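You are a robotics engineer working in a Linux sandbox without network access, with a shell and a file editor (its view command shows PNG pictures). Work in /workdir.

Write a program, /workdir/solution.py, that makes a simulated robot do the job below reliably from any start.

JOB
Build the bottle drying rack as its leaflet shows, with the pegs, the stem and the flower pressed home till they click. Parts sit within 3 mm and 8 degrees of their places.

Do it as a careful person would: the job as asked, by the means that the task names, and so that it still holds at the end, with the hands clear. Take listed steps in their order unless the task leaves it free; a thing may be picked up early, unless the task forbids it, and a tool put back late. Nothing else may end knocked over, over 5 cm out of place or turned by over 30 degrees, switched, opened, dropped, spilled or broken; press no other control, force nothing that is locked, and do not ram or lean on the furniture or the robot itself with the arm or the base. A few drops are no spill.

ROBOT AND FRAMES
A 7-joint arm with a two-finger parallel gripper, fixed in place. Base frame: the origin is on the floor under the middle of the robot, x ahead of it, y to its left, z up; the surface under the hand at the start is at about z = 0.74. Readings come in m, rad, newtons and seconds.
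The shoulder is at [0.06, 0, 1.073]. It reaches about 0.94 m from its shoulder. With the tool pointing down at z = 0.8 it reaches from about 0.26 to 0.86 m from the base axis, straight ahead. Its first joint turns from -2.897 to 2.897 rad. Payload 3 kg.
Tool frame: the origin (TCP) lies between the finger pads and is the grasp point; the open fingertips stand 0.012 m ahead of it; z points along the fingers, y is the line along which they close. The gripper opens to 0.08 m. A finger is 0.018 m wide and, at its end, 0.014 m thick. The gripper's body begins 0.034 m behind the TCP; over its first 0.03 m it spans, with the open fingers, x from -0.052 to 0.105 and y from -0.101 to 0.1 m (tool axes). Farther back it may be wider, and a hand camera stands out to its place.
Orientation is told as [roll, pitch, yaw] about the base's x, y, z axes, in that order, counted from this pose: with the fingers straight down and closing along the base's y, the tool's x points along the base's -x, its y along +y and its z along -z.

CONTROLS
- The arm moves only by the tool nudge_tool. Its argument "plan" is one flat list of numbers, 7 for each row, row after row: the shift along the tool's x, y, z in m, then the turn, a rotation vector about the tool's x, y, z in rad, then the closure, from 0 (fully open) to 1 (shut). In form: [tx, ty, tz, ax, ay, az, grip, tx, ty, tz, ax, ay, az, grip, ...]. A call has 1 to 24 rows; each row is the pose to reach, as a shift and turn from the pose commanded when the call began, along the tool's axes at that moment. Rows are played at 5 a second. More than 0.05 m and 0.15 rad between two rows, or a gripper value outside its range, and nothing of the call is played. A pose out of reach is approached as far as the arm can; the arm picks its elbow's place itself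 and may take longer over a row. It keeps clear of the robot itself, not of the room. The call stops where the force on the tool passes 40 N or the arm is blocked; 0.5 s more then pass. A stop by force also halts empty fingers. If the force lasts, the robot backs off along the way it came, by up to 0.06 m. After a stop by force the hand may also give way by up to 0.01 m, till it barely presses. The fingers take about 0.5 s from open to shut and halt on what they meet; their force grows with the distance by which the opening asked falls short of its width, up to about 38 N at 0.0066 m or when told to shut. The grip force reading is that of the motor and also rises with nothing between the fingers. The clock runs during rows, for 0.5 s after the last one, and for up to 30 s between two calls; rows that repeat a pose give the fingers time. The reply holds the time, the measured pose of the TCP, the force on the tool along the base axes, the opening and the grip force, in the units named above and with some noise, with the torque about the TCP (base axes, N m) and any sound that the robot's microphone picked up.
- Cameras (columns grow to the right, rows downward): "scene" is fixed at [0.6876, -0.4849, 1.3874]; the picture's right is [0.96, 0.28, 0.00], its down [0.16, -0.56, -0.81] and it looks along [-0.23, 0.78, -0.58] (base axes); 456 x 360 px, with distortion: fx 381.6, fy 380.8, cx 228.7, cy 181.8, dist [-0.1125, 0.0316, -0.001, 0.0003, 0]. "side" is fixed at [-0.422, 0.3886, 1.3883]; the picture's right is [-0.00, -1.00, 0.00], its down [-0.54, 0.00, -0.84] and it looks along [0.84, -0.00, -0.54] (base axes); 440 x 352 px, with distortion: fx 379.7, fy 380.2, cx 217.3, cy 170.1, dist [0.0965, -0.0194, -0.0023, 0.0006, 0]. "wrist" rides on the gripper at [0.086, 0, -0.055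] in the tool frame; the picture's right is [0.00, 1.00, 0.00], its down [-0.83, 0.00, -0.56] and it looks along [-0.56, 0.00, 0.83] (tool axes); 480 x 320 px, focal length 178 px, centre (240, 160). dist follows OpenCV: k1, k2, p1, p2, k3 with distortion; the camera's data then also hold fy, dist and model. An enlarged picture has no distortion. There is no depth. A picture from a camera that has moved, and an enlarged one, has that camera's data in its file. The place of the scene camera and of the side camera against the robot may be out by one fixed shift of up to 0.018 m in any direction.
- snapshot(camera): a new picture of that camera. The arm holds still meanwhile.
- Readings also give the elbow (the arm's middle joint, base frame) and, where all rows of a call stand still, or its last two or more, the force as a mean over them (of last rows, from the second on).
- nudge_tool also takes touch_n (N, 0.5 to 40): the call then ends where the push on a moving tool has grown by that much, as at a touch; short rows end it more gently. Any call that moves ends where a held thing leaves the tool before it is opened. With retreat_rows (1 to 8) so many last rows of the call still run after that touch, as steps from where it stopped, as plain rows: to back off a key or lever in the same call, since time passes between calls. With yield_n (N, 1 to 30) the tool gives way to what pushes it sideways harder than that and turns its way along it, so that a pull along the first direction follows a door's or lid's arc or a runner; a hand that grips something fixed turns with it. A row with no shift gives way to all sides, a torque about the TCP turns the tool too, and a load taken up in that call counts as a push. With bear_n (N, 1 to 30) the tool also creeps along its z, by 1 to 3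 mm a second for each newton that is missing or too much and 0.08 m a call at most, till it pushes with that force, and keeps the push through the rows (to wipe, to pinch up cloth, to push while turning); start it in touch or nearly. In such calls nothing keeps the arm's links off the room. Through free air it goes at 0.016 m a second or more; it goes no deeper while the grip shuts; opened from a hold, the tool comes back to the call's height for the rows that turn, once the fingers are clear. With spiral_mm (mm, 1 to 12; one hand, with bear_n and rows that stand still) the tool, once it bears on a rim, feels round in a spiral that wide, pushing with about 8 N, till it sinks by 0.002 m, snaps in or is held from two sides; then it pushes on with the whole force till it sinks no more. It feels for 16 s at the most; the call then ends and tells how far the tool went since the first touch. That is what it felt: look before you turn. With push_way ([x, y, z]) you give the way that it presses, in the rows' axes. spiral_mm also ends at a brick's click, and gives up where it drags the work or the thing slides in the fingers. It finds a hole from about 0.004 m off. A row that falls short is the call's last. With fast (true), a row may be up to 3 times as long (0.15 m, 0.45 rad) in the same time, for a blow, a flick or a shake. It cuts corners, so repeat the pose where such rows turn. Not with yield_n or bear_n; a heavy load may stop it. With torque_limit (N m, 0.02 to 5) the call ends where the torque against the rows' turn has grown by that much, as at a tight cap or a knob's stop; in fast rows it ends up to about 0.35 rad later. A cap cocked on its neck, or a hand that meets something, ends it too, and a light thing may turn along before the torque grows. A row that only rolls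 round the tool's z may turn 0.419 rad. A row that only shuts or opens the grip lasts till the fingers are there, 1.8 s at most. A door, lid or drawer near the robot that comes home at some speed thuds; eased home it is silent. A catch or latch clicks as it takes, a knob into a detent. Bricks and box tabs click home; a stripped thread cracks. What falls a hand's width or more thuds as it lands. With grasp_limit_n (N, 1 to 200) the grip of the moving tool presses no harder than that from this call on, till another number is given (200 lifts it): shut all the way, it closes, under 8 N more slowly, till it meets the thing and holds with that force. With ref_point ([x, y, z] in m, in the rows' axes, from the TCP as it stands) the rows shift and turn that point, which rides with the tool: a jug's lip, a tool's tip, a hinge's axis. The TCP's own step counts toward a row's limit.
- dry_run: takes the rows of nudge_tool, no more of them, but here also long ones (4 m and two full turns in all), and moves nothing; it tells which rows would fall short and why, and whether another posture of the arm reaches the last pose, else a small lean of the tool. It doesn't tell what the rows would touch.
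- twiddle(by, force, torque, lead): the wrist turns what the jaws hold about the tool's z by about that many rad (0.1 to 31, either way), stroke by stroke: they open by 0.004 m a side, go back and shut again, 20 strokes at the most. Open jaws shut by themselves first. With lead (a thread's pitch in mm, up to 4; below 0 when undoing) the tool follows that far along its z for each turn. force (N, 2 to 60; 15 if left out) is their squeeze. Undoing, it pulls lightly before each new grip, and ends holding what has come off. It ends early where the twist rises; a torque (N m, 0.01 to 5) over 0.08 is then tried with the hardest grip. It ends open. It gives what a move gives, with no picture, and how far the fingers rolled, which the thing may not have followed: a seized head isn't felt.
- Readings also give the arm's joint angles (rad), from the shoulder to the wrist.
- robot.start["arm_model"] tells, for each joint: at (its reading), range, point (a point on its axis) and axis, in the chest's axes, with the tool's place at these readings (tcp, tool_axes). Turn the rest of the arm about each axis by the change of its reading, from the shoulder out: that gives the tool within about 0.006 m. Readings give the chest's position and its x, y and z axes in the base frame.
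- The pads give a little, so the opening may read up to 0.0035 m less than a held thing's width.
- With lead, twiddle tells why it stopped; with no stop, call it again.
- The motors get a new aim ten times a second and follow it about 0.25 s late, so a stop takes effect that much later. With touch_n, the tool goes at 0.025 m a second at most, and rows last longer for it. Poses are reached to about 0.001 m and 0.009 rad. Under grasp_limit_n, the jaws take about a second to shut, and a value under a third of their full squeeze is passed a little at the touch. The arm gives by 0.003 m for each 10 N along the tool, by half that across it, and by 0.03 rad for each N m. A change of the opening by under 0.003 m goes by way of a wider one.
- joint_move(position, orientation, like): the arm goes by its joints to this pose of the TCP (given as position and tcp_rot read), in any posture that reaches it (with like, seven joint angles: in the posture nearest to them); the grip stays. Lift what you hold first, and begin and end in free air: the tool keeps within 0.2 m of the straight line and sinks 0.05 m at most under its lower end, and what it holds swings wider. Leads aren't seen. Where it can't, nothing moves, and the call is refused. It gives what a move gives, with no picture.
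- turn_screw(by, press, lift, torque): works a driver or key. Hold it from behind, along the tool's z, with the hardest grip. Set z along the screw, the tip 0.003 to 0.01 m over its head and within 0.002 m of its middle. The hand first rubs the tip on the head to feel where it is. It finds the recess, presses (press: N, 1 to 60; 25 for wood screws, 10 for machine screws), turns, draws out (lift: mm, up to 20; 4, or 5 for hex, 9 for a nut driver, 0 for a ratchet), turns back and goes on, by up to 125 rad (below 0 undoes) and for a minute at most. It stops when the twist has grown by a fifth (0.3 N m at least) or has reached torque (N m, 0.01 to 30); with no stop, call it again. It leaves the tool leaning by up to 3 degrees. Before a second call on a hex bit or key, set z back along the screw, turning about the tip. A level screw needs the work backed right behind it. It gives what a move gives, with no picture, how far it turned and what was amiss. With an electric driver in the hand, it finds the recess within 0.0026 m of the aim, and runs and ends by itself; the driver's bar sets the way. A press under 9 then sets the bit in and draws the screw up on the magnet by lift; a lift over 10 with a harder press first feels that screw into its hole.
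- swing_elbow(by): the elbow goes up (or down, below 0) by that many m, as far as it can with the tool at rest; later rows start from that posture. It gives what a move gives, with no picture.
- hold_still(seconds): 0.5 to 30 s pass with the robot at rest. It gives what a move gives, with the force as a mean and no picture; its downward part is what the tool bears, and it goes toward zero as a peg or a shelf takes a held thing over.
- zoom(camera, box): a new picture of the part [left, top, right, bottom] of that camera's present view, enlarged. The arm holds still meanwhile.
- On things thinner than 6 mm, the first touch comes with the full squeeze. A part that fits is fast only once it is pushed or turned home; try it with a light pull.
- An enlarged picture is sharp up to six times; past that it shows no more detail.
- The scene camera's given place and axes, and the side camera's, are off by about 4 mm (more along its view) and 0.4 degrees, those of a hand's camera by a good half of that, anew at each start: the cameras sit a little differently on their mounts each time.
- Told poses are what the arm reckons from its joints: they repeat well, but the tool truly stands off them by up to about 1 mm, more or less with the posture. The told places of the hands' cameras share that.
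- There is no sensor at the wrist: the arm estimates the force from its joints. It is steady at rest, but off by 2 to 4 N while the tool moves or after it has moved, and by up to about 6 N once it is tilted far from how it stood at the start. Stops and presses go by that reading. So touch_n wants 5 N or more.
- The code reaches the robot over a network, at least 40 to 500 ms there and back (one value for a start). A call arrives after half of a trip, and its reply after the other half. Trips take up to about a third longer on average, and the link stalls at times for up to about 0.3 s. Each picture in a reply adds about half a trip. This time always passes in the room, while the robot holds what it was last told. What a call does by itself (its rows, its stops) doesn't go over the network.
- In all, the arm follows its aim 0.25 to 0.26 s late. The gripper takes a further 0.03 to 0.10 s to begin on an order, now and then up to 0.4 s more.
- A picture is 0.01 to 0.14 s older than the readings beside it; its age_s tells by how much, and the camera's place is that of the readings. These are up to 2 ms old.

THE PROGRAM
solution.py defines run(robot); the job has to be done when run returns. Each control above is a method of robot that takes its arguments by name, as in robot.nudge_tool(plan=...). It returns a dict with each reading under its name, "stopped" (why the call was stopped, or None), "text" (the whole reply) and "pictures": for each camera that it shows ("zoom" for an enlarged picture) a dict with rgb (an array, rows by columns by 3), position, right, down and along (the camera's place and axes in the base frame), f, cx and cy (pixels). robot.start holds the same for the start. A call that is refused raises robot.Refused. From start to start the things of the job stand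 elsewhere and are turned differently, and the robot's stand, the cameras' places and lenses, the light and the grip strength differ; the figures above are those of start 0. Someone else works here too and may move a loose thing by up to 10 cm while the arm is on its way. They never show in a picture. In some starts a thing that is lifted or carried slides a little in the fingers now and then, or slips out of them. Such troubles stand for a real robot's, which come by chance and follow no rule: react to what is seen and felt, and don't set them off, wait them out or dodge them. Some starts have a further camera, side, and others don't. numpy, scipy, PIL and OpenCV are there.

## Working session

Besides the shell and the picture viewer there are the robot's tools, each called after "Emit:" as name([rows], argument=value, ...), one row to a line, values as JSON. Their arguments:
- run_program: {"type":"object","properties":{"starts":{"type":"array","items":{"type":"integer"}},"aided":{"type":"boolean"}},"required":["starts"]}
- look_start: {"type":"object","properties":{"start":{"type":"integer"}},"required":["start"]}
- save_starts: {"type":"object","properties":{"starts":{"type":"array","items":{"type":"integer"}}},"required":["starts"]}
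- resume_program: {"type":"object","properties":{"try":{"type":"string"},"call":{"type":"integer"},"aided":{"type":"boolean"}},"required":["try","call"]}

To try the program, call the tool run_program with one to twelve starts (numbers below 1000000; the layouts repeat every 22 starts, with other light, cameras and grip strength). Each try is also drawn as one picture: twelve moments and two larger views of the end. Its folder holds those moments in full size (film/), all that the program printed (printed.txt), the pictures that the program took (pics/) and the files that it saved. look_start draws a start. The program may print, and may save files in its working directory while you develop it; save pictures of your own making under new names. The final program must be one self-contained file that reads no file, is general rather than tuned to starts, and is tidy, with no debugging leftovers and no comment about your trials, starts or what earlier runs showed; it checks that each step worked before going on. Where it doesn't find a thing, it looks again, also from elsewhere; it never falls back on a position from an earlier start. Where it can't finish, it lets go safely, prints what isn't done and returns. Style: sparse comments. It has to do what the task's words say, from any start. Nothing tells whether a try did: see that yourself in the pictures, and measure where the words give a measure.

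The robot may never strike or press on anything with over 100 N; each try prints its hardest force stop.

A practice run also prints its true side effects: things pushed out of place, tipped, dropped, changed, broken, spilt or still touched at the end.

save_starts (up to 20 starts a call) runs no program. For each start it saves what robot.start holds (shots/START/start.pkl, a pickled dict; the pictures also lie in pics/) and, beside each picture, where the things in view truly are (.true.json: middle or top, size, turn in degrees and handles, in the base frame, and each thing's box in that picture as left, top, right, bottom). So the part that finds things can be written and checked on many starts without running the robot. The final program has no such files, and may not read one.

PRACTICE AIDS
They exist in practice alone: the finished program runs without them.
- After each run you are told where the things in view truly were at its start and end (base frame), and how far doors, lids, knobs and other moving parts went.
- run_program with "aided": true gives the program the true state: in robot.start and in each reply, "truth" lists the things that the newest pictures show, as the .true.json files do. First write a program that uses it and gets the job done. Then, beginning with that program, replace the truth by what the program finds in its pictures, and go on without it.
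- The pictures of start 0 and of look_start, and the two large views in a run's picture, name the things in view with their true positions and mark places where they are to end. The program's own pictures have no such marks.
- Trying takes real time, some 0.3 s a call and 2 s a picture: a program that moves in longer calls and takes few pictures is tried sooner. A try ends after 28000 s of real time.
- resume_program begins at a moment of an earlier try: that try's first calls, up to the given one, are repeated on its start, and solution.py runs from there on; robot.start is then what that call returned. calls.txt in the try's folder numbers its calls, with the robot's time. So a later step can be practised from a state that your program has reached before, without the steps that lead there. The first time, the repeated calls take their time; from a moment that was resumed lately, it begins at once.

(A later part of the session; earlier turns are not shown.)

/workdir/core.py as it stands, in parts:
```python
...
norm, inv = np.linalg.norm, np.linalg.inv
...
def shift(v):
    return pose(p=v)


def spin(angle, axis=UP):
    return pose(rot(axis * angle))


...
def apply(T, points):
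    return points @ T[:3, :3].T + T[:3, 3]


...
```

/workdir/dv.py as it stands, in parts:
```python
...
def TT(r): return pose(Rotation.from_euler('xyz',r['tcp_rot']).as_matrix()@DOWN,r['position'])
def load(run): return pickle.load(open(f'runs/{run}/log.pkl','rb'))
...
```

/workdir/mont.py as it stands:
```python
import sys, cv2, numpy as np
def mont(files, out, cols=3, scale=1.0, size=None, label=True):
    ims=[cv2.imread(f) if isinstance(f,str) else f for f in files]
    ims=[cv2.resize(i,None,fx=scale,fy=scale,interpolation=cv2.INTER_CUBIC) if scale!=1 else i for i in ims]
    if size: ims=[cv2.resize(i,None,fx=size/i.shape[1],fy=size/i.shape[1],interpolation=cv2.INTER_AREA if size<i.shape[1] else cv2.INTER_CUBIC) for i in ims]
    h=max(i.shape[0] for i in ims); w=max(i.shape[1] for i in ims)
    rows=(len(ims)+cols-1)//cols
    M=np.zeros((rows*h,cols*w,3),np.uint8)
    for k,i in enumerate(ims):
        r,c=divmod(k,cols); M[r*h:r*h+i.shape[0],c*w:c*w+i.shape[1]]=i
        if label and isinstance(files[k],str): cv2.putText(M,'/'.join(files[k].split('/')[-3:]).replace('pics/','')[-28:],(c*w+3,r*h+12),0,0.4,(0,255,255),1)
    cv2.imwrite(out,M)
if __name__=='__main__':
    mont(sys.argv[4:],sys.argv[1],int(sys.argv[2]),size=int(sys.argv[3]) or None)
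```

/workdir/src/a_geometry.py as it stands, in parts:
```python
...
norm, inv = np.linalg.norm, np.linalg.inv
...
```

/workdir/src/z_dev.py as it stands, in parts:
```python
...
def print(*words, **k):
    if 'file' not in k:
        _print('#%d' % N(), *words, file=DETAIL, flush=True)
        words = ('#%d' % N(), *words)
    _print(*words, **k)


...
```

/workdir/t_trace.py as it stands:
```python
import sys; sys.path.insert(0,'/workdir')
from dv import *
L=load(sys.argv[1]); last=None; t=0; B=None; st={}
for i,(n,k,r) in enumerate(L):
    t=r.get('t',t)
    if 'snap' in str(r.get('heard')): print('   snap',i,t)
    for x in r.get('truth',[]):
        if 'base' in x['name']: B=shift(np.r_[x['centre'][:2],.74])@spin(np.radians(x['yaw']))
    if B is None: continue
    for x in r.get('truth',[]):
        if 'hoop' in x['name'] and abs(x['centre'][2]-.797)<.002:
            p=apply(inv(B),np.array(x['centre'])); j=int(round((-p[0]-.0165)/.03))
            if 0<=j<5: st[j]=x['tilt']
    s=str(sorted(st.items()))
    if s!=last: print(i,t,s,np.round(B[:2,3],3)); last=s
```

```bash
cd /workdir; cp core.py old/core_020.py; cat > t_end.py <<'E'
import sys,glob; sys.path.insert(0,'/workdir')
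from dv import *
# end state against the seats, from the last truths
for d in sorted(sum([glob.glob(f'runs/{a}*') for a in sys.argv[1:]],[])):
    L=pickle.load(open(d+'/log.pkl','rb')); 
    tr=[r['truth'] for n,k,r in L if r.get('truth')]
    if not tr: continue
    b=[t for T in tr for t in T if 'base' in t['name']][-1]; B=shift(np.r_[b['centre'][:2],.74])@spin(np.radians(b['yaw']))
    H=sorted((round(apply(inv(B),np.array(t['centre']))[0],3),t['tilt']) for t in tr[-1] if 'hoop' in t['name'])[::-1]
    R=[round((t['yaw']-b['yaw']+45)%90-45) for t in tr[-1] if 'ring' in t['name']]
    sn=sum('snap' in str(r.get('heard')) for n,k,r in L)
    print(d[5:],'hoop tilts',[h[1] for h in H],'rings',R,'snaps',sn)
E
python3 t_end.py 020; for s in 22 23 25 26 27 28 30 31; do echo "== $s"; grep -A40 "flower at" runs/020_start$s/detail.txt | grep -v STATE | sed 's/nudge_tool stopped in row/row/;s/touch; the commanded pose now lies on the row.s line, as far along as t/touch/' | grep -v "fit.*\(hoop\|pot\)\|inspected\|reach 0.0[012][47]" | head -14 | cut -c1-130; done
```

```text
020_start22 hoop tilts [1, 1, 0, 1, 0] rings [0, 0] snaps 8
020_start23 hoop tilts [2, 0, 1, 8, 3] rings [3, 0] snaps 12
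020_start25 hoop tilts [1, 0, 0, 0, 0] rings [0, 0] snaps 8
020_start26 hoop tilts [1, 1, 1, 1, 0] rings [0, 0] snaps 8
020_start27 hoop tilts [0, 0, 1, 1, 0] rings [-1, 0] snaps 8
020_start28 hoop tilts [0, 1, 0, 8, 0] rings [0, 0] snaps 8
020_start30 hoop tilts [0, 0, 1, 0, 1] rings [0, 0] snaps 8
020_start31 hoop tilts [0, 0, 0, 0, 0] rings [0, 0] snaps 8
== 22
#348 flower at [0.2327 0.616  0.7445] lean 4 wrist -0.09 tilt 0.07 stretch 0.570 room [1.     0.0468] grasp [0.    0.    0.016] 0.
#351      fit159 flower q 0.72 reach 0.003 d(tool) [-0.6  0.4  1.1] mm rot [-0.3 -0.4 -0.3] deg z 0.7433
#353      fit160 flower q 0.72 reach 0.003 d(tool) [-1.   0.1 -0.5] mm rot [-0.8 -2.6 -0.1] deg z 0.7438
#353      fit161 flower q 0.73 reach 0.003 d(tool) [ 0.  0. -0.] mm rot [-0.1 -0.2 -0.1] deg z 0.7438
#359      fit163 flower q 0.33 reach 0.003 d(tool) [ 0.   0.8 -0.2] mm rot [-0.2  0.2  0. ] deg z 0.9896
#359      fit165 flower q 0.71 reach 0.003 d(tool) [-0.1  0.2 -0. ] mm rot [ 0.2 -0.  -0. ] deg z 0.9878
#361      fit166 stem q 0.58 reach 0.002 d(tool) [ 0.2  0.2 -0. ] mm rot [-0.  0. -0.] deg z 0.7617
#361      fit167 flower q 0.72 reach 0.003 d(tool) [ 0.3 -0.1 -0.4] mm rot [-0.1 -0.3  0. ] deg z 0.9721
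#363      t=573.5 row 6: touchh | heard None [0.3813, 0.2809, 0.9653] [-0.2, 0.4, 1.7] 0.0394
#363    entered 0.0083 of 0.01 False [-0.2, 0.4, 1.7]
#366      fit168 stem q 0.56 reach 0.002 d(tool) [ 0.2  0.2 -0. ] mm rot [-0.  0. -0.] deg z 0.7617
#366      fit169 flower q 0.73 reach 0.003 d(tool) [-0.1  0.1  0.5] mm rot [ 0.1 -0.  -0. ] deg z 0.9719
#368      t=578.9 row 7: touchh | heard None [0.3812, 0.2807, 0.965] [-1.6, -0.2, 1.1] 0.0394
#368    entered 0.0075 of 0.01 False [-1.6, -0.2, 1.1]
== 23
#383 flower at [0.655  0.4491 0.7437] lean 1 wrist -0.64 tilt 0.02 stretch 0.670 room [1.     0.0483] grasp [0.    0.    0.016] 0.
#385      fit161 flower q 0.75 reach 0.003 d(tool) [-1.1 -0.   1. ] mm rot [-0.2  0.1 -0.2] deg z 0.7426
#387      fit162 flower q 0.75 reach 0.003 d(tool) [-0.2  0.1 -1.2] mm rot [-0.1 -1.3 -0. ] deg z 0.7439
#387      fit163 flower q 0.73 reach 0.003 d(tool) [ 0.4  0.  -0.3] mm rot [-0.   0.3  0.1] deg z 0.7442
#392      t=711.0 row 20: the held thing left the tool; the commanded pose is now the measured on | heard thud [0.6116, 0.1217, 1.
#392 flower: stopped in row 20: the held thing left the tool; the commanded pose is now the measured one
#421      fit164 flower q 0.52 reach 0.003 d(tool) [-0.9  1.8  0.9] mm rot [-4.5  2.2  4.2] deg z 0.7539
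#421      fit166 flower q 0.52 reach 0.003 d(tool) [-0.  -0.   0.1] mm rot [ 0.   0.1 -0.2] deg z 0.7538
#421      fit168 flower q 0.52 reach 0.003 d(tool) [-0.1  0.1 -0.1] mm rot [-0.2 -0.3  0.5] deg z 0.7539
#421      fit170 flower q 0.57 reach 0.003 d(tool) [-0.1  0.   0. ] mm rot [-1.7 -2.3 -1. ] deg z 0.7538
#421 flower at [0.5833 0.2276 0.7539] lean 67 wrist -0.98 tilt 0.45 stretch 0.588 room [0.0403 0.0193] grasp [0.    0.    0.016] 0
#424      fit171 flower q 0.61 reach 0.003 d(tool) [-0.5 -1.  -0.1] mm rot [-1.4  1.  -2.7] deg z 0.7541
#426      fit172 flower q 0.53 reach 0.003 d(tool) [ 0.1  0.9 -0.3] mm rot [-0.9 -1.   0.5] deg z 0.7542
#426      fit174 flower q 0.57 reach 0.003 d(tool) [-0.1  0.   0.1] mm rot [-0.5 -0.3 -0.5] deg z 0.7528
== 25
#335 flower at [0.0594 0.7698 0.7401] lean 2 wrist 0.03 tilt 0.11 stretch 0.677 room [1.     0.0423] grasp [0.    0.    0.016] 0.0
#338      fit137 flower q 0.74 reach 0.003 d(tool) [-0.7 -0.5  0.7] mm rot [-0.5 -0.8 -0.1] deg z 0.7395
#340      fit138 flower q 0.72 reach 0.003 d(tool) [-1.   0.   0.1] mm rot [ 0.2 -1.4 -0. ] deg z 0.7395
#340      fit139 flower q 0.72 reach 0.003 d(tool) [ 0.5 -0.  -0.4] mm rot [-0.1  0.1 -0.1] deg z 0.7398
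#347      fit141 flower q 0.63 reach 0.003 d(tool) [-0.6 -0.9  0.2] mm rot [ 0.9 -0.1 -0.1] deg z 0.9879
#349      fit142 stem q 0.60 reach 0.002 d(tool) [-0.6  0.2 -0.1] mm rot [ 0. -0. -0.] deg z 0.7608
#349      fit143 flower q 0.65 reach 0.003 d(tool) [-0.7  0.3  0.1] mm rot [ 0.9 -0.8 -0.1] deg z 0.9702
#351      t=551.9 row 6: touchh | heard None [0.3697, 0.502, 0.9639] [-0.9, -0.2, 2.1] 0.039
#351    entered 0.0082 of 0.01 False [-0.9, -0.2, 2.1]
#354      fit144 stem q 0.62 reach 0.002 d(tool) [-0.2 -0.2 -0.1] mm rot [-0. -0.  0.] deg z 0.7609
#354      fit145 flower q 0.65 reach 0.003 d(tool) [-0.4 -0.3  0. ] mm rot [ 0.6 -0.2 -0. ] deg z 0.9708
#356      t=558.2 row 9: touchh | heard snap [0.369, 0.5019, 0.9551] [-2.2, -1.1, 3.3] 0.039
#356    entered -0.0007 of 0.01 True [-2.2, -1.1, 3.3]
#366      fit146 base q 0.76 reach 0.003 d(tool) [-1.  -0.5  0.7] mm rot [ 0.  0. -0.] deg z 0.7393
== 26
#340 flower at [ 0.3462 -0.0524  0.7411] lean 4 wrist -0.63 tilt 0.08 stretch 0.241 room [0.0419 0.0124] grasp [0.    0.    0.016]
#342      fit137 flower q 0.77 reach 0.003 d(tool) [-0.8  0.3  2.3] mm rot [ 0.   2.4 -0.5] deg z 0.7388
#344      fit138 flower q 0.72 reach 0.003 d(tool) [ 0.5  0.3 -0.6] mm rot [-0.5  1.5 -0.3] deg z 0.7394
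#344      fit139 flower q 0.75 reach 0.003 d(tool) [ 0.5  0.  -0.3] mm rot [-0.1  0.7 -0.1] deg z 0.7398
#351      fit141 flower q 0.70 reach 0.003 d(tool) [ 1.  -0.9  1. ] mm rot [ 0.2 -0.6  0.1] deg z 0.9873
#353      fit142 stem q 0.34 reach 0.002 d(tool) [-0.6 -0.2 -0.1] mm rot [ 0. -0.  0.] deg z 0.7605
#353      fit143 flower q 0.70 reach 0.003 d(tool) [-0.1  0.4 -0.3] mm rot [-0.1 -0.2 -0. ] deg z 0.9707
#355      t=652.0 row 5: touchh | heard None [0.5518, -0.0512, 0.9652] [-0.8, 0.5, 0.4] 0.0391
#355    entered 0.0102 of 0.01 False [-0.8, 0.5, 0.4]
#358      fit144 stem q 0.37 reach 0.002 d(tool) [ 0.4 -0.   0.1] mm rot [-0.  0. -0.] deg z 0.7605
#358      fit145 flower q 0.70 reach 0.003 d(tool) [ 0.4 -0.   0. ] mm rot [-0.  0. -0.] deg z 0.9706
#360      t=658.2 row 5: touchh | heard None [0.5517, -0.0518, 0.9651] [-2.7, -0.8, -0.4] 0.0391
#360    entered 0.0101 of 0.01 False [-2.7, -0.8, -0.4]
#363      fit146 stem q 0.33 reach 0.002 d(tool) [-0.2  0.1 -0. ] mm rot [ 0. -0.  0.] deg z 0.7605
== 27
#344 flower at [-0.0142  0.6352  0.7412] lean 2 wrist -0.51 tilt 0.04 stretch 0.566 room [1.     0.0433] grasp [0.    0.    0.016]
#346      fit147 flower q 0.73 reach 0.003 d(tool) [-0.4  0.7  1.3] mm rot [-0.7 -0.   0.5] deg z 0.7399
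#348      fit148 flower q 0.74 reach 0.003 d(tool) [-0.5  0.2  0.2] mm rot [-0.8 -1.6 -0.1] deg z 0.7396
#348      fit149 flower q 0.74 reach 0.003 d(tool) [-0.4  0.   0.3] mm rot [-0.1 -0.3 -0.1] deg z 0.7393
#354      fit151 flower q 0.65 reach 0.003 d(tool) [-0.6  1.1  0. ] mm rot [0.2 1.2 0. ] deg z 0.9884
#356      fit152 stem q 0.58 reach 0.002 d(tool) [-0.1 -0.4 -0.1] mm rot [ 0.  0. -0.] deg z 0.7612
#356      fit153 flower q 0.71 reach 0.003 d(tool) [-1.   0.7  0.2] mm rot [-0.3 -0.7 -0.1] deg z 0.9706
#358      t=560.8 nudge_tool  | heard snap [0.4061, 0.4596, 0.9539] [-0.1, -1.2, 2.6] 0.0397
#358    entered -0.001 of 0.01 True [-0.1, -1.2, 2.6]
#367      fit154 base q 0.76 reach 0.003 d(tool) [-0.5  0.3  0.4] mm rot [ 0.  0. -0.] deg z 0.7401
#367 built
#367 calls 368 real 1120 s sim 576.6 {'nudge_tool': 950, 'snapshot': 59, 'zoom': 68}
== 28
#354 flower at [0.5677 0.5238 0.7399] lean 3 wrist 0.28 tilt 0.04 stretch 0.659 room [1.     0.0422] grasp [0.    0.    0.016] 0.0
#357      fit146 flower q 0.73 reach 0.003 d(tool) [-0.8  0.   0.6] mm rot [ 0.9 -0.3 -0.6] deg z 0.7393
#359      fit147 flower q 0.72 reach 0.003 d(tool) [ 0.   0.2 -0.6] mm rot [ 0.7 -1.5  0.2] deg z 0.7399
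#359      fit148 flower q 0.73 reach 0.003 d(tool) [-0.4 -0.1  0.3] mm rot [ 0.1 -0.3 -0. ] deg z 0.7396
#366      fit150 flower q 0.70 reach 0.003 d(tool) [-0.7  1.   0.5] mm rot [ 0.5  0.8 -0. ] deg z 0.9880
#368      fit151 stem q 0.53 reach 0.002 d(tool) [-0.  -0.9 -0.1] mm rot [ 0.  0. -0.] deg z 0.7613
#368      fit152 flower q 0.71 reach 0.003 d(tool) [-0.4  0.1 -0.3] mm rot [-0.1 -0.5  0.1] deg z 0.9714
#370      t=606.3 nudge_tool  | heard snap [0.6418, 0.1438, 0.9547] [3.5, 0.2, 2.8] 0.039
#370    entered -0.001 of 0.01 True [3.5, 0.2, 2.8]
#379      fit153 base q 0.76 reach 0.003 d(tool) [-0.5  0.1  0.9] mm rot [ 0.   0.1 -0. ] deg z 0.7395
#389 hoop: the hoop cannot be reached in its seat
#399 hoop: the hoop cannot be reached in its seat
== 30
#339 flower at [0.108  0.7624 0.7407] lean 2 wrist 0.25 tilt 0.11 stretch 0.675 room [1.     0.0429] grasp [0.    0.    0.016] 0.0
#342      fit147 flower q 0.74 reach 0.003 d(tool) [-0.8 -0.6  1. ] mm rot [ 0.1 -0.5 -0.5] deg z 0.7398
#344      fit148 flower q 0.74 reach 0.003 d(tool) [-0.7 -0.3  0.1] mm rot [-0.1 -1.4 -0.5] deg z 0.7398
#344      fit149 flower q 0.73 reach 0.003 d(tool) [ 0.2  0.  -0.2] mm rot [0.1 0.  0.1] deg z 0.7399
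#351      fit151 flower q 0.67 reach 0.003 d(tool) [-0.9  1.   0.5] mm rot [ 0.3  0.9 -0. ] deg z 0.9888
#353      fit152 stem q 0.56 reach 0.002 d(tool) [-0.8 -0.4 -0.1] mm rot [-0. -0.  0.] deg z 0.7614
#353      fit153 flower q 0.70 reach 0.003 d(tool) [-1.3  0.6 -0.1] mm rot [-0.4 -0.8  0. ] deg z 0.9711
#355      t=534.0 nudge_tool  | heard snap [0.4403, 0.5017, 0.9551] [0.8, 5.7, 3.9] 0.0389
#355    entered -0.0006 of 0.01 True [0.8, 5.7, 3.9]
#364      fit154 base q 0.78 reach 0.003 d(tool) [-0.2  0.6  1.5] mm rot [ 0.1  0.  -0.1] deg z 0.7391
#364 built
#364 calls 365 real 1062 s sim 549.7 {'nudge_tool': 889, 'snapshot': 59, 'zoom': 68}
== 31
#337 flower at [0.3123 0.6928 0.7439] lean 4 wrist -0.89 tilt 0.06 stretch 0.671 room [0.0591 0.0433] grasp [0.    0.    0.016] 0.
#339      fit135 flower q 0.76 reach 0.003 d(tool) [-0.6 -0.8  1. ] mm rot [-0.5 -0.3  0.5] deg z 0.7429
#341      fit136 flower q 0.75 reach 0.003 d(tool) [-0.4 -0.1 -0.8] mm rot [-0.3 -2.6 -0.2] deg z 0.7436
#341      fit137 flower q 0.76 reach 0.003 d(tool) [-0.2  0.   0.2] mm rot [ 0.  -0.2  0. ] deg z 0.7435
#347      fit139 flower q 0.71 reach 0.003 d(tool) [-0.9  1.4 -0.1] mm rot [-0.8 -0.1  0. ] deg z 0.9886
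#349      fit140 stem q 0.60 reach 0.002 d(tool) [-0.2 -0.3 -0.1] mm rot [-0.  0. -0.] deg z 0.7608
#349      fit141 flower q 0.75 reach 0.003 d(tool) [-0.1 -0.1  0.3] mm rot [-0.3  0.1 -0. ] deg z 0.9701
#351      t=667.7 nudge_tool  | heard snap [0.4367, 0.5121, 0.9543] [1.0, 0.7, 4.0] 0.0389
#351    entered -0.0007 of 0.01 True [1.0, 0.7, 4.0]
#360      fit142 base q 0.79 reach 0.003 d(tool) [0.  0.4 0.9] mm rot [ 0.  -0.  -0.1] deg z 0.7393
#360 built
#360 calls 361 real 1221 s sim 686.6 {'nudge_tool': 1012, 'snapshot': 78, 'zoom': 90}
```

View /workdir/runs/020_start25/film.png

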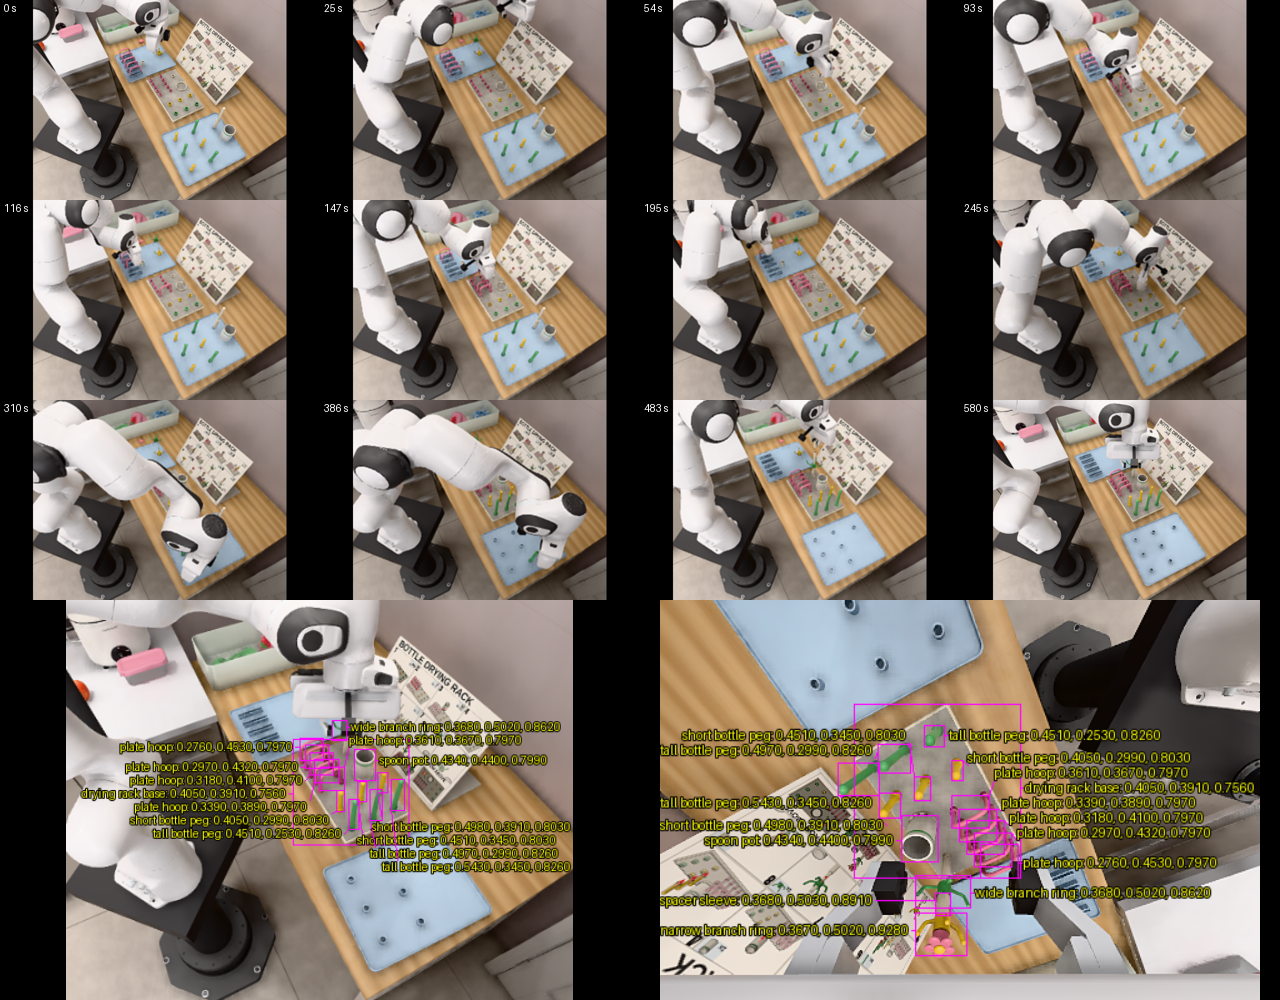

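```bash
cd /workdir && cat > sh2.sh <<'E'
#!/bin/bash
awk -v a=$2 -v b=$3 '{n=substr($1,2)+0; if (n>=a && n<=b) print}' runs/$1/detail.txt | grep -v STATE | sed 's/nudge_tool stopped in row/row/;s/touch; the commanded pose now lies on the row.s line, as far along as t./touch/;s/  */ /g' | cut -c1-${4:-140}
E
chmod +x sh2.sh; python3 t_trace.py 020_start28 | cut -c1-90; python3 t_trace.py 020_start23 | cut -c1-90; grep -h " at \[" runs/020_start28/detail.txt | cut -c1-24 | tr '\n' ';'; echo; ./sh2.sh 020_start23 262 325 | grep -v "reach 0.0[012][47]"
```

```text
0 0.0 [] [0.583 0.044]
55 107.2 [(0, 1)] [0.583 0.044]
56 108.3 [(0, 0)] [0.583 0.044]
77 142.5 [(0, 0), (1, 1)] [0.583 0.044]
78 143.6 [(0, 0), (1, 0)] [0.583 0.044]
79 144.8 [(0, 0), (1, 1)] [0.583 0.044]
98 177.1 [(0, 0), (1, 1), (2, 2)] [0.583 0.044]
99 178.5 [(0, 0), (1, 1), (2, 1)] [0.583 0.044]
100 179.6 [(0, 0), (1, 1), (2, 0)] [0.583 0.044]
118 204.3 [(0, 0), (1, 1), (2, 0), (3, 1)] [0.583 0.044]
121 208.1 [(0, 0), (1, 1), (2, 0), (3, 2)] [0.583 0.044]
142 242.6 [(0, 0), (1, 1), (2, 0), (3, 8), (4, 1)] [0.583 0.044]
143 243.7 [(0, 0), (1, 1), (2, 0), (3, 8), (4, 0)] [0.583 0.044]
144 244.9 [(0, 0), (1, 1), (2, 0), (3, 8), (4, 5)] [0.583 0.044]
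147 247.5 [(0, 0), (1, 1), (2, 0), (3, 8), (4, 1)] [0.583 0.044]
148 249.3 [(0, 0), (1, 1), (2, 0), (3, 8), (4, 0)] [0.583 0.044]
   snap 186 313.5
   snap 204 341.9
   snap 221 369.6
   snap 238 394.2
   snap 256 419.7
   snap 273 444.8
   snap 295 475.1
   snap 370 606.3
0 0.0 [] [ 0.547 -0.004]
52 111.9 [(0, 0)] [ 0.547 -0.004]
53 113.2 [(0, 1)] [ 0.547 -0.004]
54 115.1 [(0, 0)] [ 0.547 -0.004]
72 145.3 [(0, 0), (1, 0)] [ 0.547 -0.004]
73 146.9 [(0, 0), (1, 1)] [ 0.547 -0.004]
74 148.2 [(0, 0), (1, 0)] [ 0.547 -0.004]
92 178.4 [(0, 0), (1, 0), (2, 1)] [ 0.547 -0.004]
94 181.4 [(0, 0), (1, 0), (2, 0)] [ 0.547 -0.004]
112 211.6 [(0, 0), (1, 0), (2, 0), (3, 1)] [ 0.547 -0.004]
114 214.5 [(0, 0), (1, 0), (2, 0), (3, 0)] [ 0.547 -0.004]
133 246.6 [(0, 0), (1, 0), (2, 0), (3, 0), (4, 1)] [ 0.547 -0.004]
134 248.4 [(0, 0), (1, 0), (2, 0), (3, 0), (4, 0)] [ 0.547 -0.004]
135 249.9 [(0, 0), (1, 0), (2, 0), (3, 0), (4, 4)] [ 0.547 -0.004]
138 253.1 [(0, 0), (1, 0), (2, 0), (3, 0), (4, 1)] [ 0.547 -0.004]
139 255.1 [(0, 0), (1, 0), (2, 0), (3, 8), (4, 0)] [ 0.547 -0.004]
   snap 176 322.9
   snap 193 355.4
   snap 211 393.0
   snap 229 424.9
   snap 247 454.2
   snap 265 484.1
   snap 287 518.9
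287 518.9 [(0, 0), (1, 0), (2, 0), (3, 8), (4, 1)] [ 0.547 -0.004]
   snap 292 525.5
292 525.5 [(0, 1), (1, 1), (2, 0), (3, 8), (4, 1)] [ 0.548 -0.004]
   snap 297 532.2
297 532.2 [(0, 1), (1, 0), (2, 0), (3, 8), (4, 1)] [ 0.548 -0.004]
298 533.7 [(0, 1), (1, 0), (2, 0), (3, 8), (4, 2)] [ 0.548 -0.004]
   snap 302 538.9
   snap 321 576.3
321 576.3 [(0, 2), (1, 0), (2, 1), (3, 8), (4, 2)] [ 0.548 -0.004]
322 577.8 [(0, 2), (1, 0), (2, 1), (3, 8), (4, 3)] [ 0.549 -0.003]
   snap 326 583.0
#38 hoop at [0.4774 0.27;#60 hoop at [0.4777 0.31;#82 hoop at [0.4781 0.36;#104 hoop at [0.4778 0.4;#124 hoop at [0.4785 0.4;#152 pot at [ 0.6478 -0.;#171 short peg at [ 0.46;#188 short peg at [ 0.56;#207 short peg at [ 0.46;#223 tall peg at [ 0.567;#241 tall peg at [ 0.467;#258 tall peg at [ 0.567;#276 stem at [ 0.6775 -0;#297 wide ring at [0.671;#315 sleeve at [0.4254 0;#335 narrow ring at [0.6;#354 flower at [0.5677 0;
#262 fit103 base q 0.80 reach 0.002 d(tool) [0. 0.3 0. ] mm rot [ 0. -0. -0.] deg z 0.7394
#262 fit104 tall peg q 0.76 reach 0.003 d(tool) [ 0.3 0.2 -0.1] mm rot [-0.1 0.2 0. ] deg z 0.7843
#264 t=482.2 row 10: touch| heard None [0.6045, -0.1387, 0.8733] [-1.6, 0.2, 0.6] 0.0114
#264 entered 0.0026 of 0.012 False [-1.6, 0.2, 0.6]
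#265 t=484.1 nudge_tool | heard snap [0.6053, -0.1385, 0.8707] [-3.1, -0.2, 12.4] 0.0114
#265 pressed 0.0 True [-3.1, -0.2, 12.4]
#268 stem at [ 0.6275 -0.2766 0.7461] lean 0 wrist -0.87 tilt 0.00 stretch 0.547 room [0.1082 0.0918] grasp [0. 0. 0.174] 0.00 later 0.00 0.
#270 fit105 stem q 0.69 reach 0.003 d(tool) [ 0.2 -0.3 -0.7] mm rot [ 0.1 -0.2 0. ] deg z 0.7468
#272 fit106 stem q 0.72 reach 0.003 d(tool) [ 1.6 0.4 -2.1] mm rot [-0.1 -0.3 0. ] deg z 0.7489
#272 fit107 stem q 0.70 reach 0.003 d(tool) [ 0.3 -0.1 -0.9] mm rot [ 0. -0.2 0. ] deg z 0.7498
#278 fit109 stem q 0.48 reach 0.003 d(tool) [ 0.1 -0.1 -0.1] mm rot [-0.1 1. 0. ] deg z 0.8128
#278 fit111 stem q 0.61 reach 0.003 d(tool) [-0.2 -0.1 0.1] mm rot [-0. 0.1 0. ] deg z 0.8108
#280 fit112 base q 0.68 reach 0.002 d(tool) [-0.2 0.1 0. ] mm rot [ 0. -0. 0.1] deg z 0.7396
#280 fit113 stem q 0.57 reach 0.003 d(tool) [0. 0.2 0.2] mm rot [ 0. 1.3 -0. ] deg z 0.7909
#280 fit115 stem q 0.60 reach 0.003 d(tool) [-0. 0. 0.2] mm rot [ 0. -0. -0.] deg z 0.7893
#280 fit117 stem q 0.70 reach 0.003 d(tool) [0.1 0. 0.5] mm rot [ 0. -0.1 0. ] deg z 0.7830
#282 t=512.2 row 4: touch | heard None [0.6092, 0.0986, 0.9667] [0.8, 0.4, 1.6] 0.0106
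#282 entered 0.0222 of 0.012 False [0.8, 0.4, 1.6]
#285 fit118 base q 0.62 reach 0.002 d(tool) [ 0.3 0.1 -0. ] mm rot [ 0. -0. -0.] deg z 0.7396
#285 fit119 stem q 0.70 reach 0.003 d(tool) [ 0.4 -0.4 0.4] mm rot [ 0.1 1. -0. ] deg z 0.7842
#287 t=518.9 row 5: touch | heard snap [0.6071, 0.0978, 0.9553] [-3.0, -1.1, 2.0] 0.0106
#287 entered 0.0103 of 0.012 True [-3.0, -1.1, 2.0]
#288 t=520.4 nudge_tool | heard pop [0.6074, 0.0985, 0.9635] [-0.4, 0.0, 2.1] 0.0106
#290 fit120 base q 0.65 reach 0.002 d(tool) [-0.1 0.2 -0. ] mm rot [ 0. -0. -0.] deg z 0.7396
#290 fit121 stem q 0.70 reach 0.003 d(tool) [0.2 0.1 0.4] mm rot [ 0.2 0.8 -0. ] deg z 0.7847
#292 t=525.5 row 6: touch | heard snap [0.6048, 0.0973, 0.9554] [-3.2, -0.6, 1.3] 0.0106
#292 entered 0.0099 of 0.012 True [-3.2, -0.6, 1.3]
#293 t=527.0 nudge_tool | heard pop [0.6064, 0.0981, 0.9638] [1.1, -0.6, 1.9] 0.0106
#295 fit122 base q 0.67 reach 0.002 d(tool) [-0.6 -0.3 -0. ] mm rot [0. 0. 0.2] deg z 0.7397
#295 fit123 stem q 0.70 reach 0.003 d(tool) [-0.4 -0.4 0.1] mm rot [-0.1 0.4 0. ] deg z 0.7850
#297 t=532.2 row 7: touch | heard snap [0.6088, 0.0983, 0.9552] [-3.4, 0.3, 4.6] 0.0106
#297 entered 0.0096 of 0.012 True [-3.4, 0.3, 4.6]
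#298 t=533.7 nudge_tool | heard pop [0.61, 0.0991, 0.9632] [-0.7, -0.1, 0.9] 0.0106
#300 fit124 base q 0.63 reach 0.002 d(tool) [-0.3 0. 0. ] mm rot [ 0. -0. 0.] deg z 0.7396
#300 fit125 stem q 0.70 reach 0.003 d(tool) [0.4 0.4 0.4] mm rot [-0. 1.2 0. ] deg z 0.7834
#302 t=538.9 row 6: touch | heard snap [0.6039, 0.0967, 0.9552] [-2.0, -0.6, 2.2] 0.0106
#302 entered 0.0091 of 0.012 True [-2.0, -0.6, 2.2]
#303 t=540.5 nudge_tool | heard pop [0.6045, 0.0972, 0.9634] [-1.1, 1.0, 2.6] 0.0106
#305 fit126 base q 0.65 reach 0.002 d(tool) [-0.7 -0.3 0. ] mm rot [0. 0. 0.1] deg z 0.7397
#305 fit127 stem q 0.69 reach 0.003 d(tool) [-0.5 -0.6 0.2] mm rot [ 0. -0.3 -0. ] deg z 0.7845
#307 t=545.4 row 4: touch | heard None [0.6141, 0.1001, 0.9669] [0.3, -1.5, 2.8] 0.0106
#307 entered 0.0206 of 0.012 False [0.3, -1.5, 2.8]
#308 stem: the stem does not go in
#315 fit128 base q 0.55 reach 0.008 d(tool) [-0.3 -0.4 -0. ] mm rot [-0.2 0. 1.1] deg z 0.7400
#315 fit129 base q 0.11 reach 0.008 d(tool) [-0.5 -3.2 -0.1] mm rot [ 0.2 0. -0.9] deg z 0.7400
#315 fit130 base q 0.07 reach 0.008 d(tool) [-2.7 3.4 -0.6] mm rot [-0.1 -0. 0.5] deg z 0.7400
#317 fit132 stem q 0.70 reach 0.003 d(tool) [ 0. 0.7 -0.5] mm rot [ 0.1 2. -0. ] deg z 0.8142
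#319 fit133 base q 0.67 reach 0.002 d(tool) [-0.1 -0. 0. ] mm rot [ 0. -0. 0.1] deg z 0.7400
#319 fit134 stem q 0.69 reach 0.003 d(tool) [ 0.1 -0.2 0.6] mm rot [ 0.2 -0.2 -0. ] deg z 0.7845
#321 t=576.3 row 7: touch | heard snap [0.6072, 0.0975, 0.9552] [-4.6, -1.4, 2.3] 0.0106
#321 entered 0.0084 of 0.012 True [-4.6, -1.4, 2.3]
#322 t=577.8 nudge_tool | heard pop [0.6094, 0.0983, 0.9631] [0.3, -0.5, 1.5] 0.0106
#324 fit135 base q 0.66 reach 0.002 d(tool) [-0.4 -0. 0.1] mm rot [ 0. -0. 0.] deg z 0.7400
#324 fit136 stem q 0.70 reach 0.003 d(tool) [ 0.2 -0.1 0.5] mm rot [ 0. 0.7 -0. ] deg z 0.7841
```

```bash
cd /workdir && cat > t_slide.py <<'E'
import sys,glob; sys.path.insert(0,'/workdir')
from dv import *
# true slides in the fingers: the nearest true centre in the tool frame while the grip is shut
for d in sorted(sum([glob.glob(f'runs/{a}*') for a in sys.argv[1:]],[])):
    L=pickle.load(open(d+'/log.pkl','rb')); prev=None; out=[]
    for i,(n,k,r) in enumerate(L):
        if n!='nudge_tool' or 'truth' not in r: continue
        if k['plan'][-1]<1: prev=None; continue
        T=TT(r); c=[(norm(apply(inv(T),np.array(t['centre']))),t['name'],apply(inv(T),np.array(t['centre'])),t['tilt']) for t in r['truth'] if 'base' not in t['name']]
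        if not c: continue
        _,name,p,tilt=min(c,key=lambda x:x[0])
        if _>.08: continue
        if prev and prev[0]==name and norm(p-prev[1])>.003: out.append((i,name,np.round((p-prev[1])*1e3).tolist(),tilt-prev[2],len(k['plan'])//7))
        prev=(name,p,tilt)
    print(d[5:],out,[(i,r['heard']) for i,(n,k,r) in enumerate(L) if 'thud' in str(r.get('heard'))])
E
python3 t_slide.py 020 019 017 016; python3 mont.py v/a.png 3 640 runs/020_start23/fits/{109,111,117,119}.jpg runs/020_start26/fits/{142,143}.jpg
```

```text
016_start1 [] []
016_start2 [] []
016_start4 [] []
016_start7 [] []
017_start4 [] [(199, 'thud')]
017_start7 [(206, 'narrow branch ring', [-13.0, 1.0, 11.0], 0, 15), (208, 'narrow branch ring', [13.0, -1.0, -11.0], 0, 2)] []
019_start4 [(51, 'plate hoop', [-0.0, 0.0, 4.0], 1, 1), (442, 'narrow branch ring', [-0.0, -1.0, 4.0], 0, 17)] []
020_start22 [(360, 'narrow branch ring', [-3.0, 3.0, -16.0], 0, 2), (362, 'narrow branch ring', [0.0, 0.0, -19.0], 0, 2), (363, 'narrow branch ring', [1.0, 0.0, -5.0], 0, 8), (364, 'narrow branch ring', [-0.0, -0.0, 8.0], 0, 3), (365, 'narrow branch ring', [-1.0, -0.0, 17.0], 0, 2), (367, 'narrow branch ring', [1.0, 0.0, -18.0], 0, 2), (368, 'narrow branch ring', [0.0, 0.0, -6.0], 0, 8), (369, 'narrow branch ring', [-0.0, -0.0, 8.0], 0, 3), (370, 'narrow branch ring', [-1.0, -0.0, 17.0], 0, 2), (372, 'narrow branch ring', [-1.0, 0.0, -19.0], 0, 2), (373, 'narrow branch ring', [1.0, 0.0, -4.0], 0, 8), (374, 'narrow branch ring', [-1.0, -1.0, 8.0], 0, 3), (375, 'narrow branch ring', [1.0, 0.0, 15.0], 0, 1), (377, 'narrow branch ring', [1.0, -1.0, -19.0], 0, 2), (378, 'narrow branch ring', [1.0, 1.0, -6.0], 0, 8), (379, 'narrow branch ring', [-0.0, -0.0, 8.0], 0, 3), (380, 'narrow branch ring', [-1.0, 1.0, 17.0], 0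, 2), (382, 'narrow branch ring', [-2.0, -0.0, -18.0], 0, 2), (383, 'narrow branch ring', [0.0, 0.0, -5.0], 0, 9), (384, 'narrow branch ring', [-0.0, -0.0, 8.0], 0, 3), (385, 'narrow branch ring', [2.0, -0.0, 15.0], 0, 1), (387, 'narrow branch ring', [2.0, 0.0, -19.0], 0, 2), (388, 'narrow branch ring', [1.0, -0.0, -15.0], 0, 8)] []
020_start23 [(127, 'plate hoop', [-0.0, -3.0, -2.0], 1, 17)] [(392, 'thud')]
020_start25 [(348, 'narrow branch ring', [-4.0, -1.0, -17.0], 0, 2), (350, 'narrow branch ring', [-2.0, 0.0, -17.0], 0, 2), (351, 'narrow branch ring', [-1.0, -0.0, -6.0], 0, 9), (352, 'narrow branch ring', [1.0, 0.0, 8.0], 0, 3), (353, 'narrow branch ring', [2.0, -1.0, 15.0], 0, 2), (355, 'narrow branch ring', [-3.0, 0.0, -18.0], 0, 2), (356, 'narrow branch ring', [-1.0, 1.0, -15.0], 0, 9)] []
020_start26 [(352, 'narrow branch ring', [1.0, -0.0, -17.0], 0, 2), (354, 'narrow branch ring', [4.0, 0.0, -18.0], 0, 2), (355, 'narrow branch ring', [0.0, -0.0, -3.0], 0, 8), (356, 'narrow branch ring', [-1.0, 0.0, 8.0], 0, 3), (357, 'narrow branch ring', [-2.0, -0.0, 14.0], 0, 1), (359, 'narrow branch ring', [3.0, 0.0, -18.0], 0, 2), (360, 'narrow branch ring', [1.0, -1.0, -4.0], 0, 9), (361, 'narrow branch ring', [-1.0, 0.0, 8.0], 0, 3), (362, 'narrow branch ring', [-2.0, 1.0, 15.0], 0, 1), (364, 'narrow branch ring', [1.0, -0.0, -19.0], 0, 2), (366, 'narrow branch ring', [-1.0, 0.0, 8.0], 0, 3), (367, 'narrow branch ring', [-1.0, -0.0, 13.0], 0, 1), (369, 'narrow branch ring', [3.0, -1.0, -18.0], 0, 2), (370, 'narrow branch ring', [0.0, -0.0, -4.0], 0, 8), (371, 'narrow branch ring', [-1.0, 1.0, 8.0], 0, 3), (372, 'narrow branch ring', [-3.0, -1.0, 14.0], 0, 1), (374, 'narrow branch ring', [1.0, 0.0, -18.0], 0, 2), (376, 'narrow branch ring', [-1.0, 0.0, 8.0], 0, 3), (377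, 'narrow branch ring', [0.0, -1.0, 13.0], 0, 1), (379, 'narrow branch ring', [5.0, 1.0, -18.0], 0, 2), (380, 'narrow branch ring', [0.0, -1.0, -5.0], 0, 8), (381, 'narrow branch ring', [-1.0, 0.0, 8.0], 0, 3), (391, 'narrow branch ring', [-7.0, -1.0, 32.0], 0, 4), (393, 'narrow branch ring', [3.0, 0.0, -18.0], 0, 2), (395, 'narrow branch ring', [3.0, -1.0, -18.0], 0, 2), (396, 'narrow branch ring', [1.0, -0.0, -4.0], 0, 8), (397, 'narrow branch ring', [-1.0, 0.0, 8.0], 0, 3), (398, 'narrow branch ring', [-2.0, -1.0, 14.0], 0, 1), (400, 'narrow branch ring', [3.0, 0.0, -17.0], 0, 2), (401, 'narrow branch ring', [2.0, 0.0, -6.0], 0, 9), (402, 'narrow branch ring', [-2.0, -0.0, 8.0], 0, 3), (403, 'narrow branch ring', [-2.0, -0.0, 15.0], 0, 2), (405, 'narrow branch ring', [2.0, -0.0, -17.0], 0, 2), (406, 'narrow branch ring', [1.0, 0.0, -5.0], 0, 9), (407, 'narrow branch ring', [-1.0, -0.0, 8.0], 0, 3), (408, 'narrow branch ring', [-2.0, -0.0, 14.0], 0, 1), (410, 'narrow branch ring', [4.0, 1.0, -17.0], 0, 2), (411, 'narrow branch ring', [2.0, 0.0, -14.0], 0, 9)] []
020_start27 [(355, 'narrow branch ring', [1.0, 0.0, -18.0], 0, 2), (357, 'narrow branch ring', [-2.0, 1.0, -18.0], 0, 2), (358, 'narrow branch ring', [0.0, -0.0, -15.0], 0, 8)] []
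020_start28 [(367, 'narrow branch ring', [-0.0, 0.0, -17.0], 0, 2), (369, 'narrow branch ring', [-1.0, 0.0, -18.0], 0, 2), (370, 'narrow branch ring', [2.0, 0.0, -15.0], 0, 8)] []
020_start30 [(352, 'narrow branch ring', [-4.0, 0.0, -18.0], 0, 2), (354, 'narrow branch ring', [-4.0, 2.0, -18.0], 0, 2), (355, 'narrow branch ring', [-0.0, -1.0, -14.0], 0, 8)] []
020_start31 [(348, 'narrow branch ring', [-0.0, 1.0, -18.0], 0, 2), (350, 'narrow branch ring', [-0.0, 0.0, -17.0], 0, 2), (351, 'narrow branch ring', [1.0, 1.0, -15.0], 0, 8)] []
```

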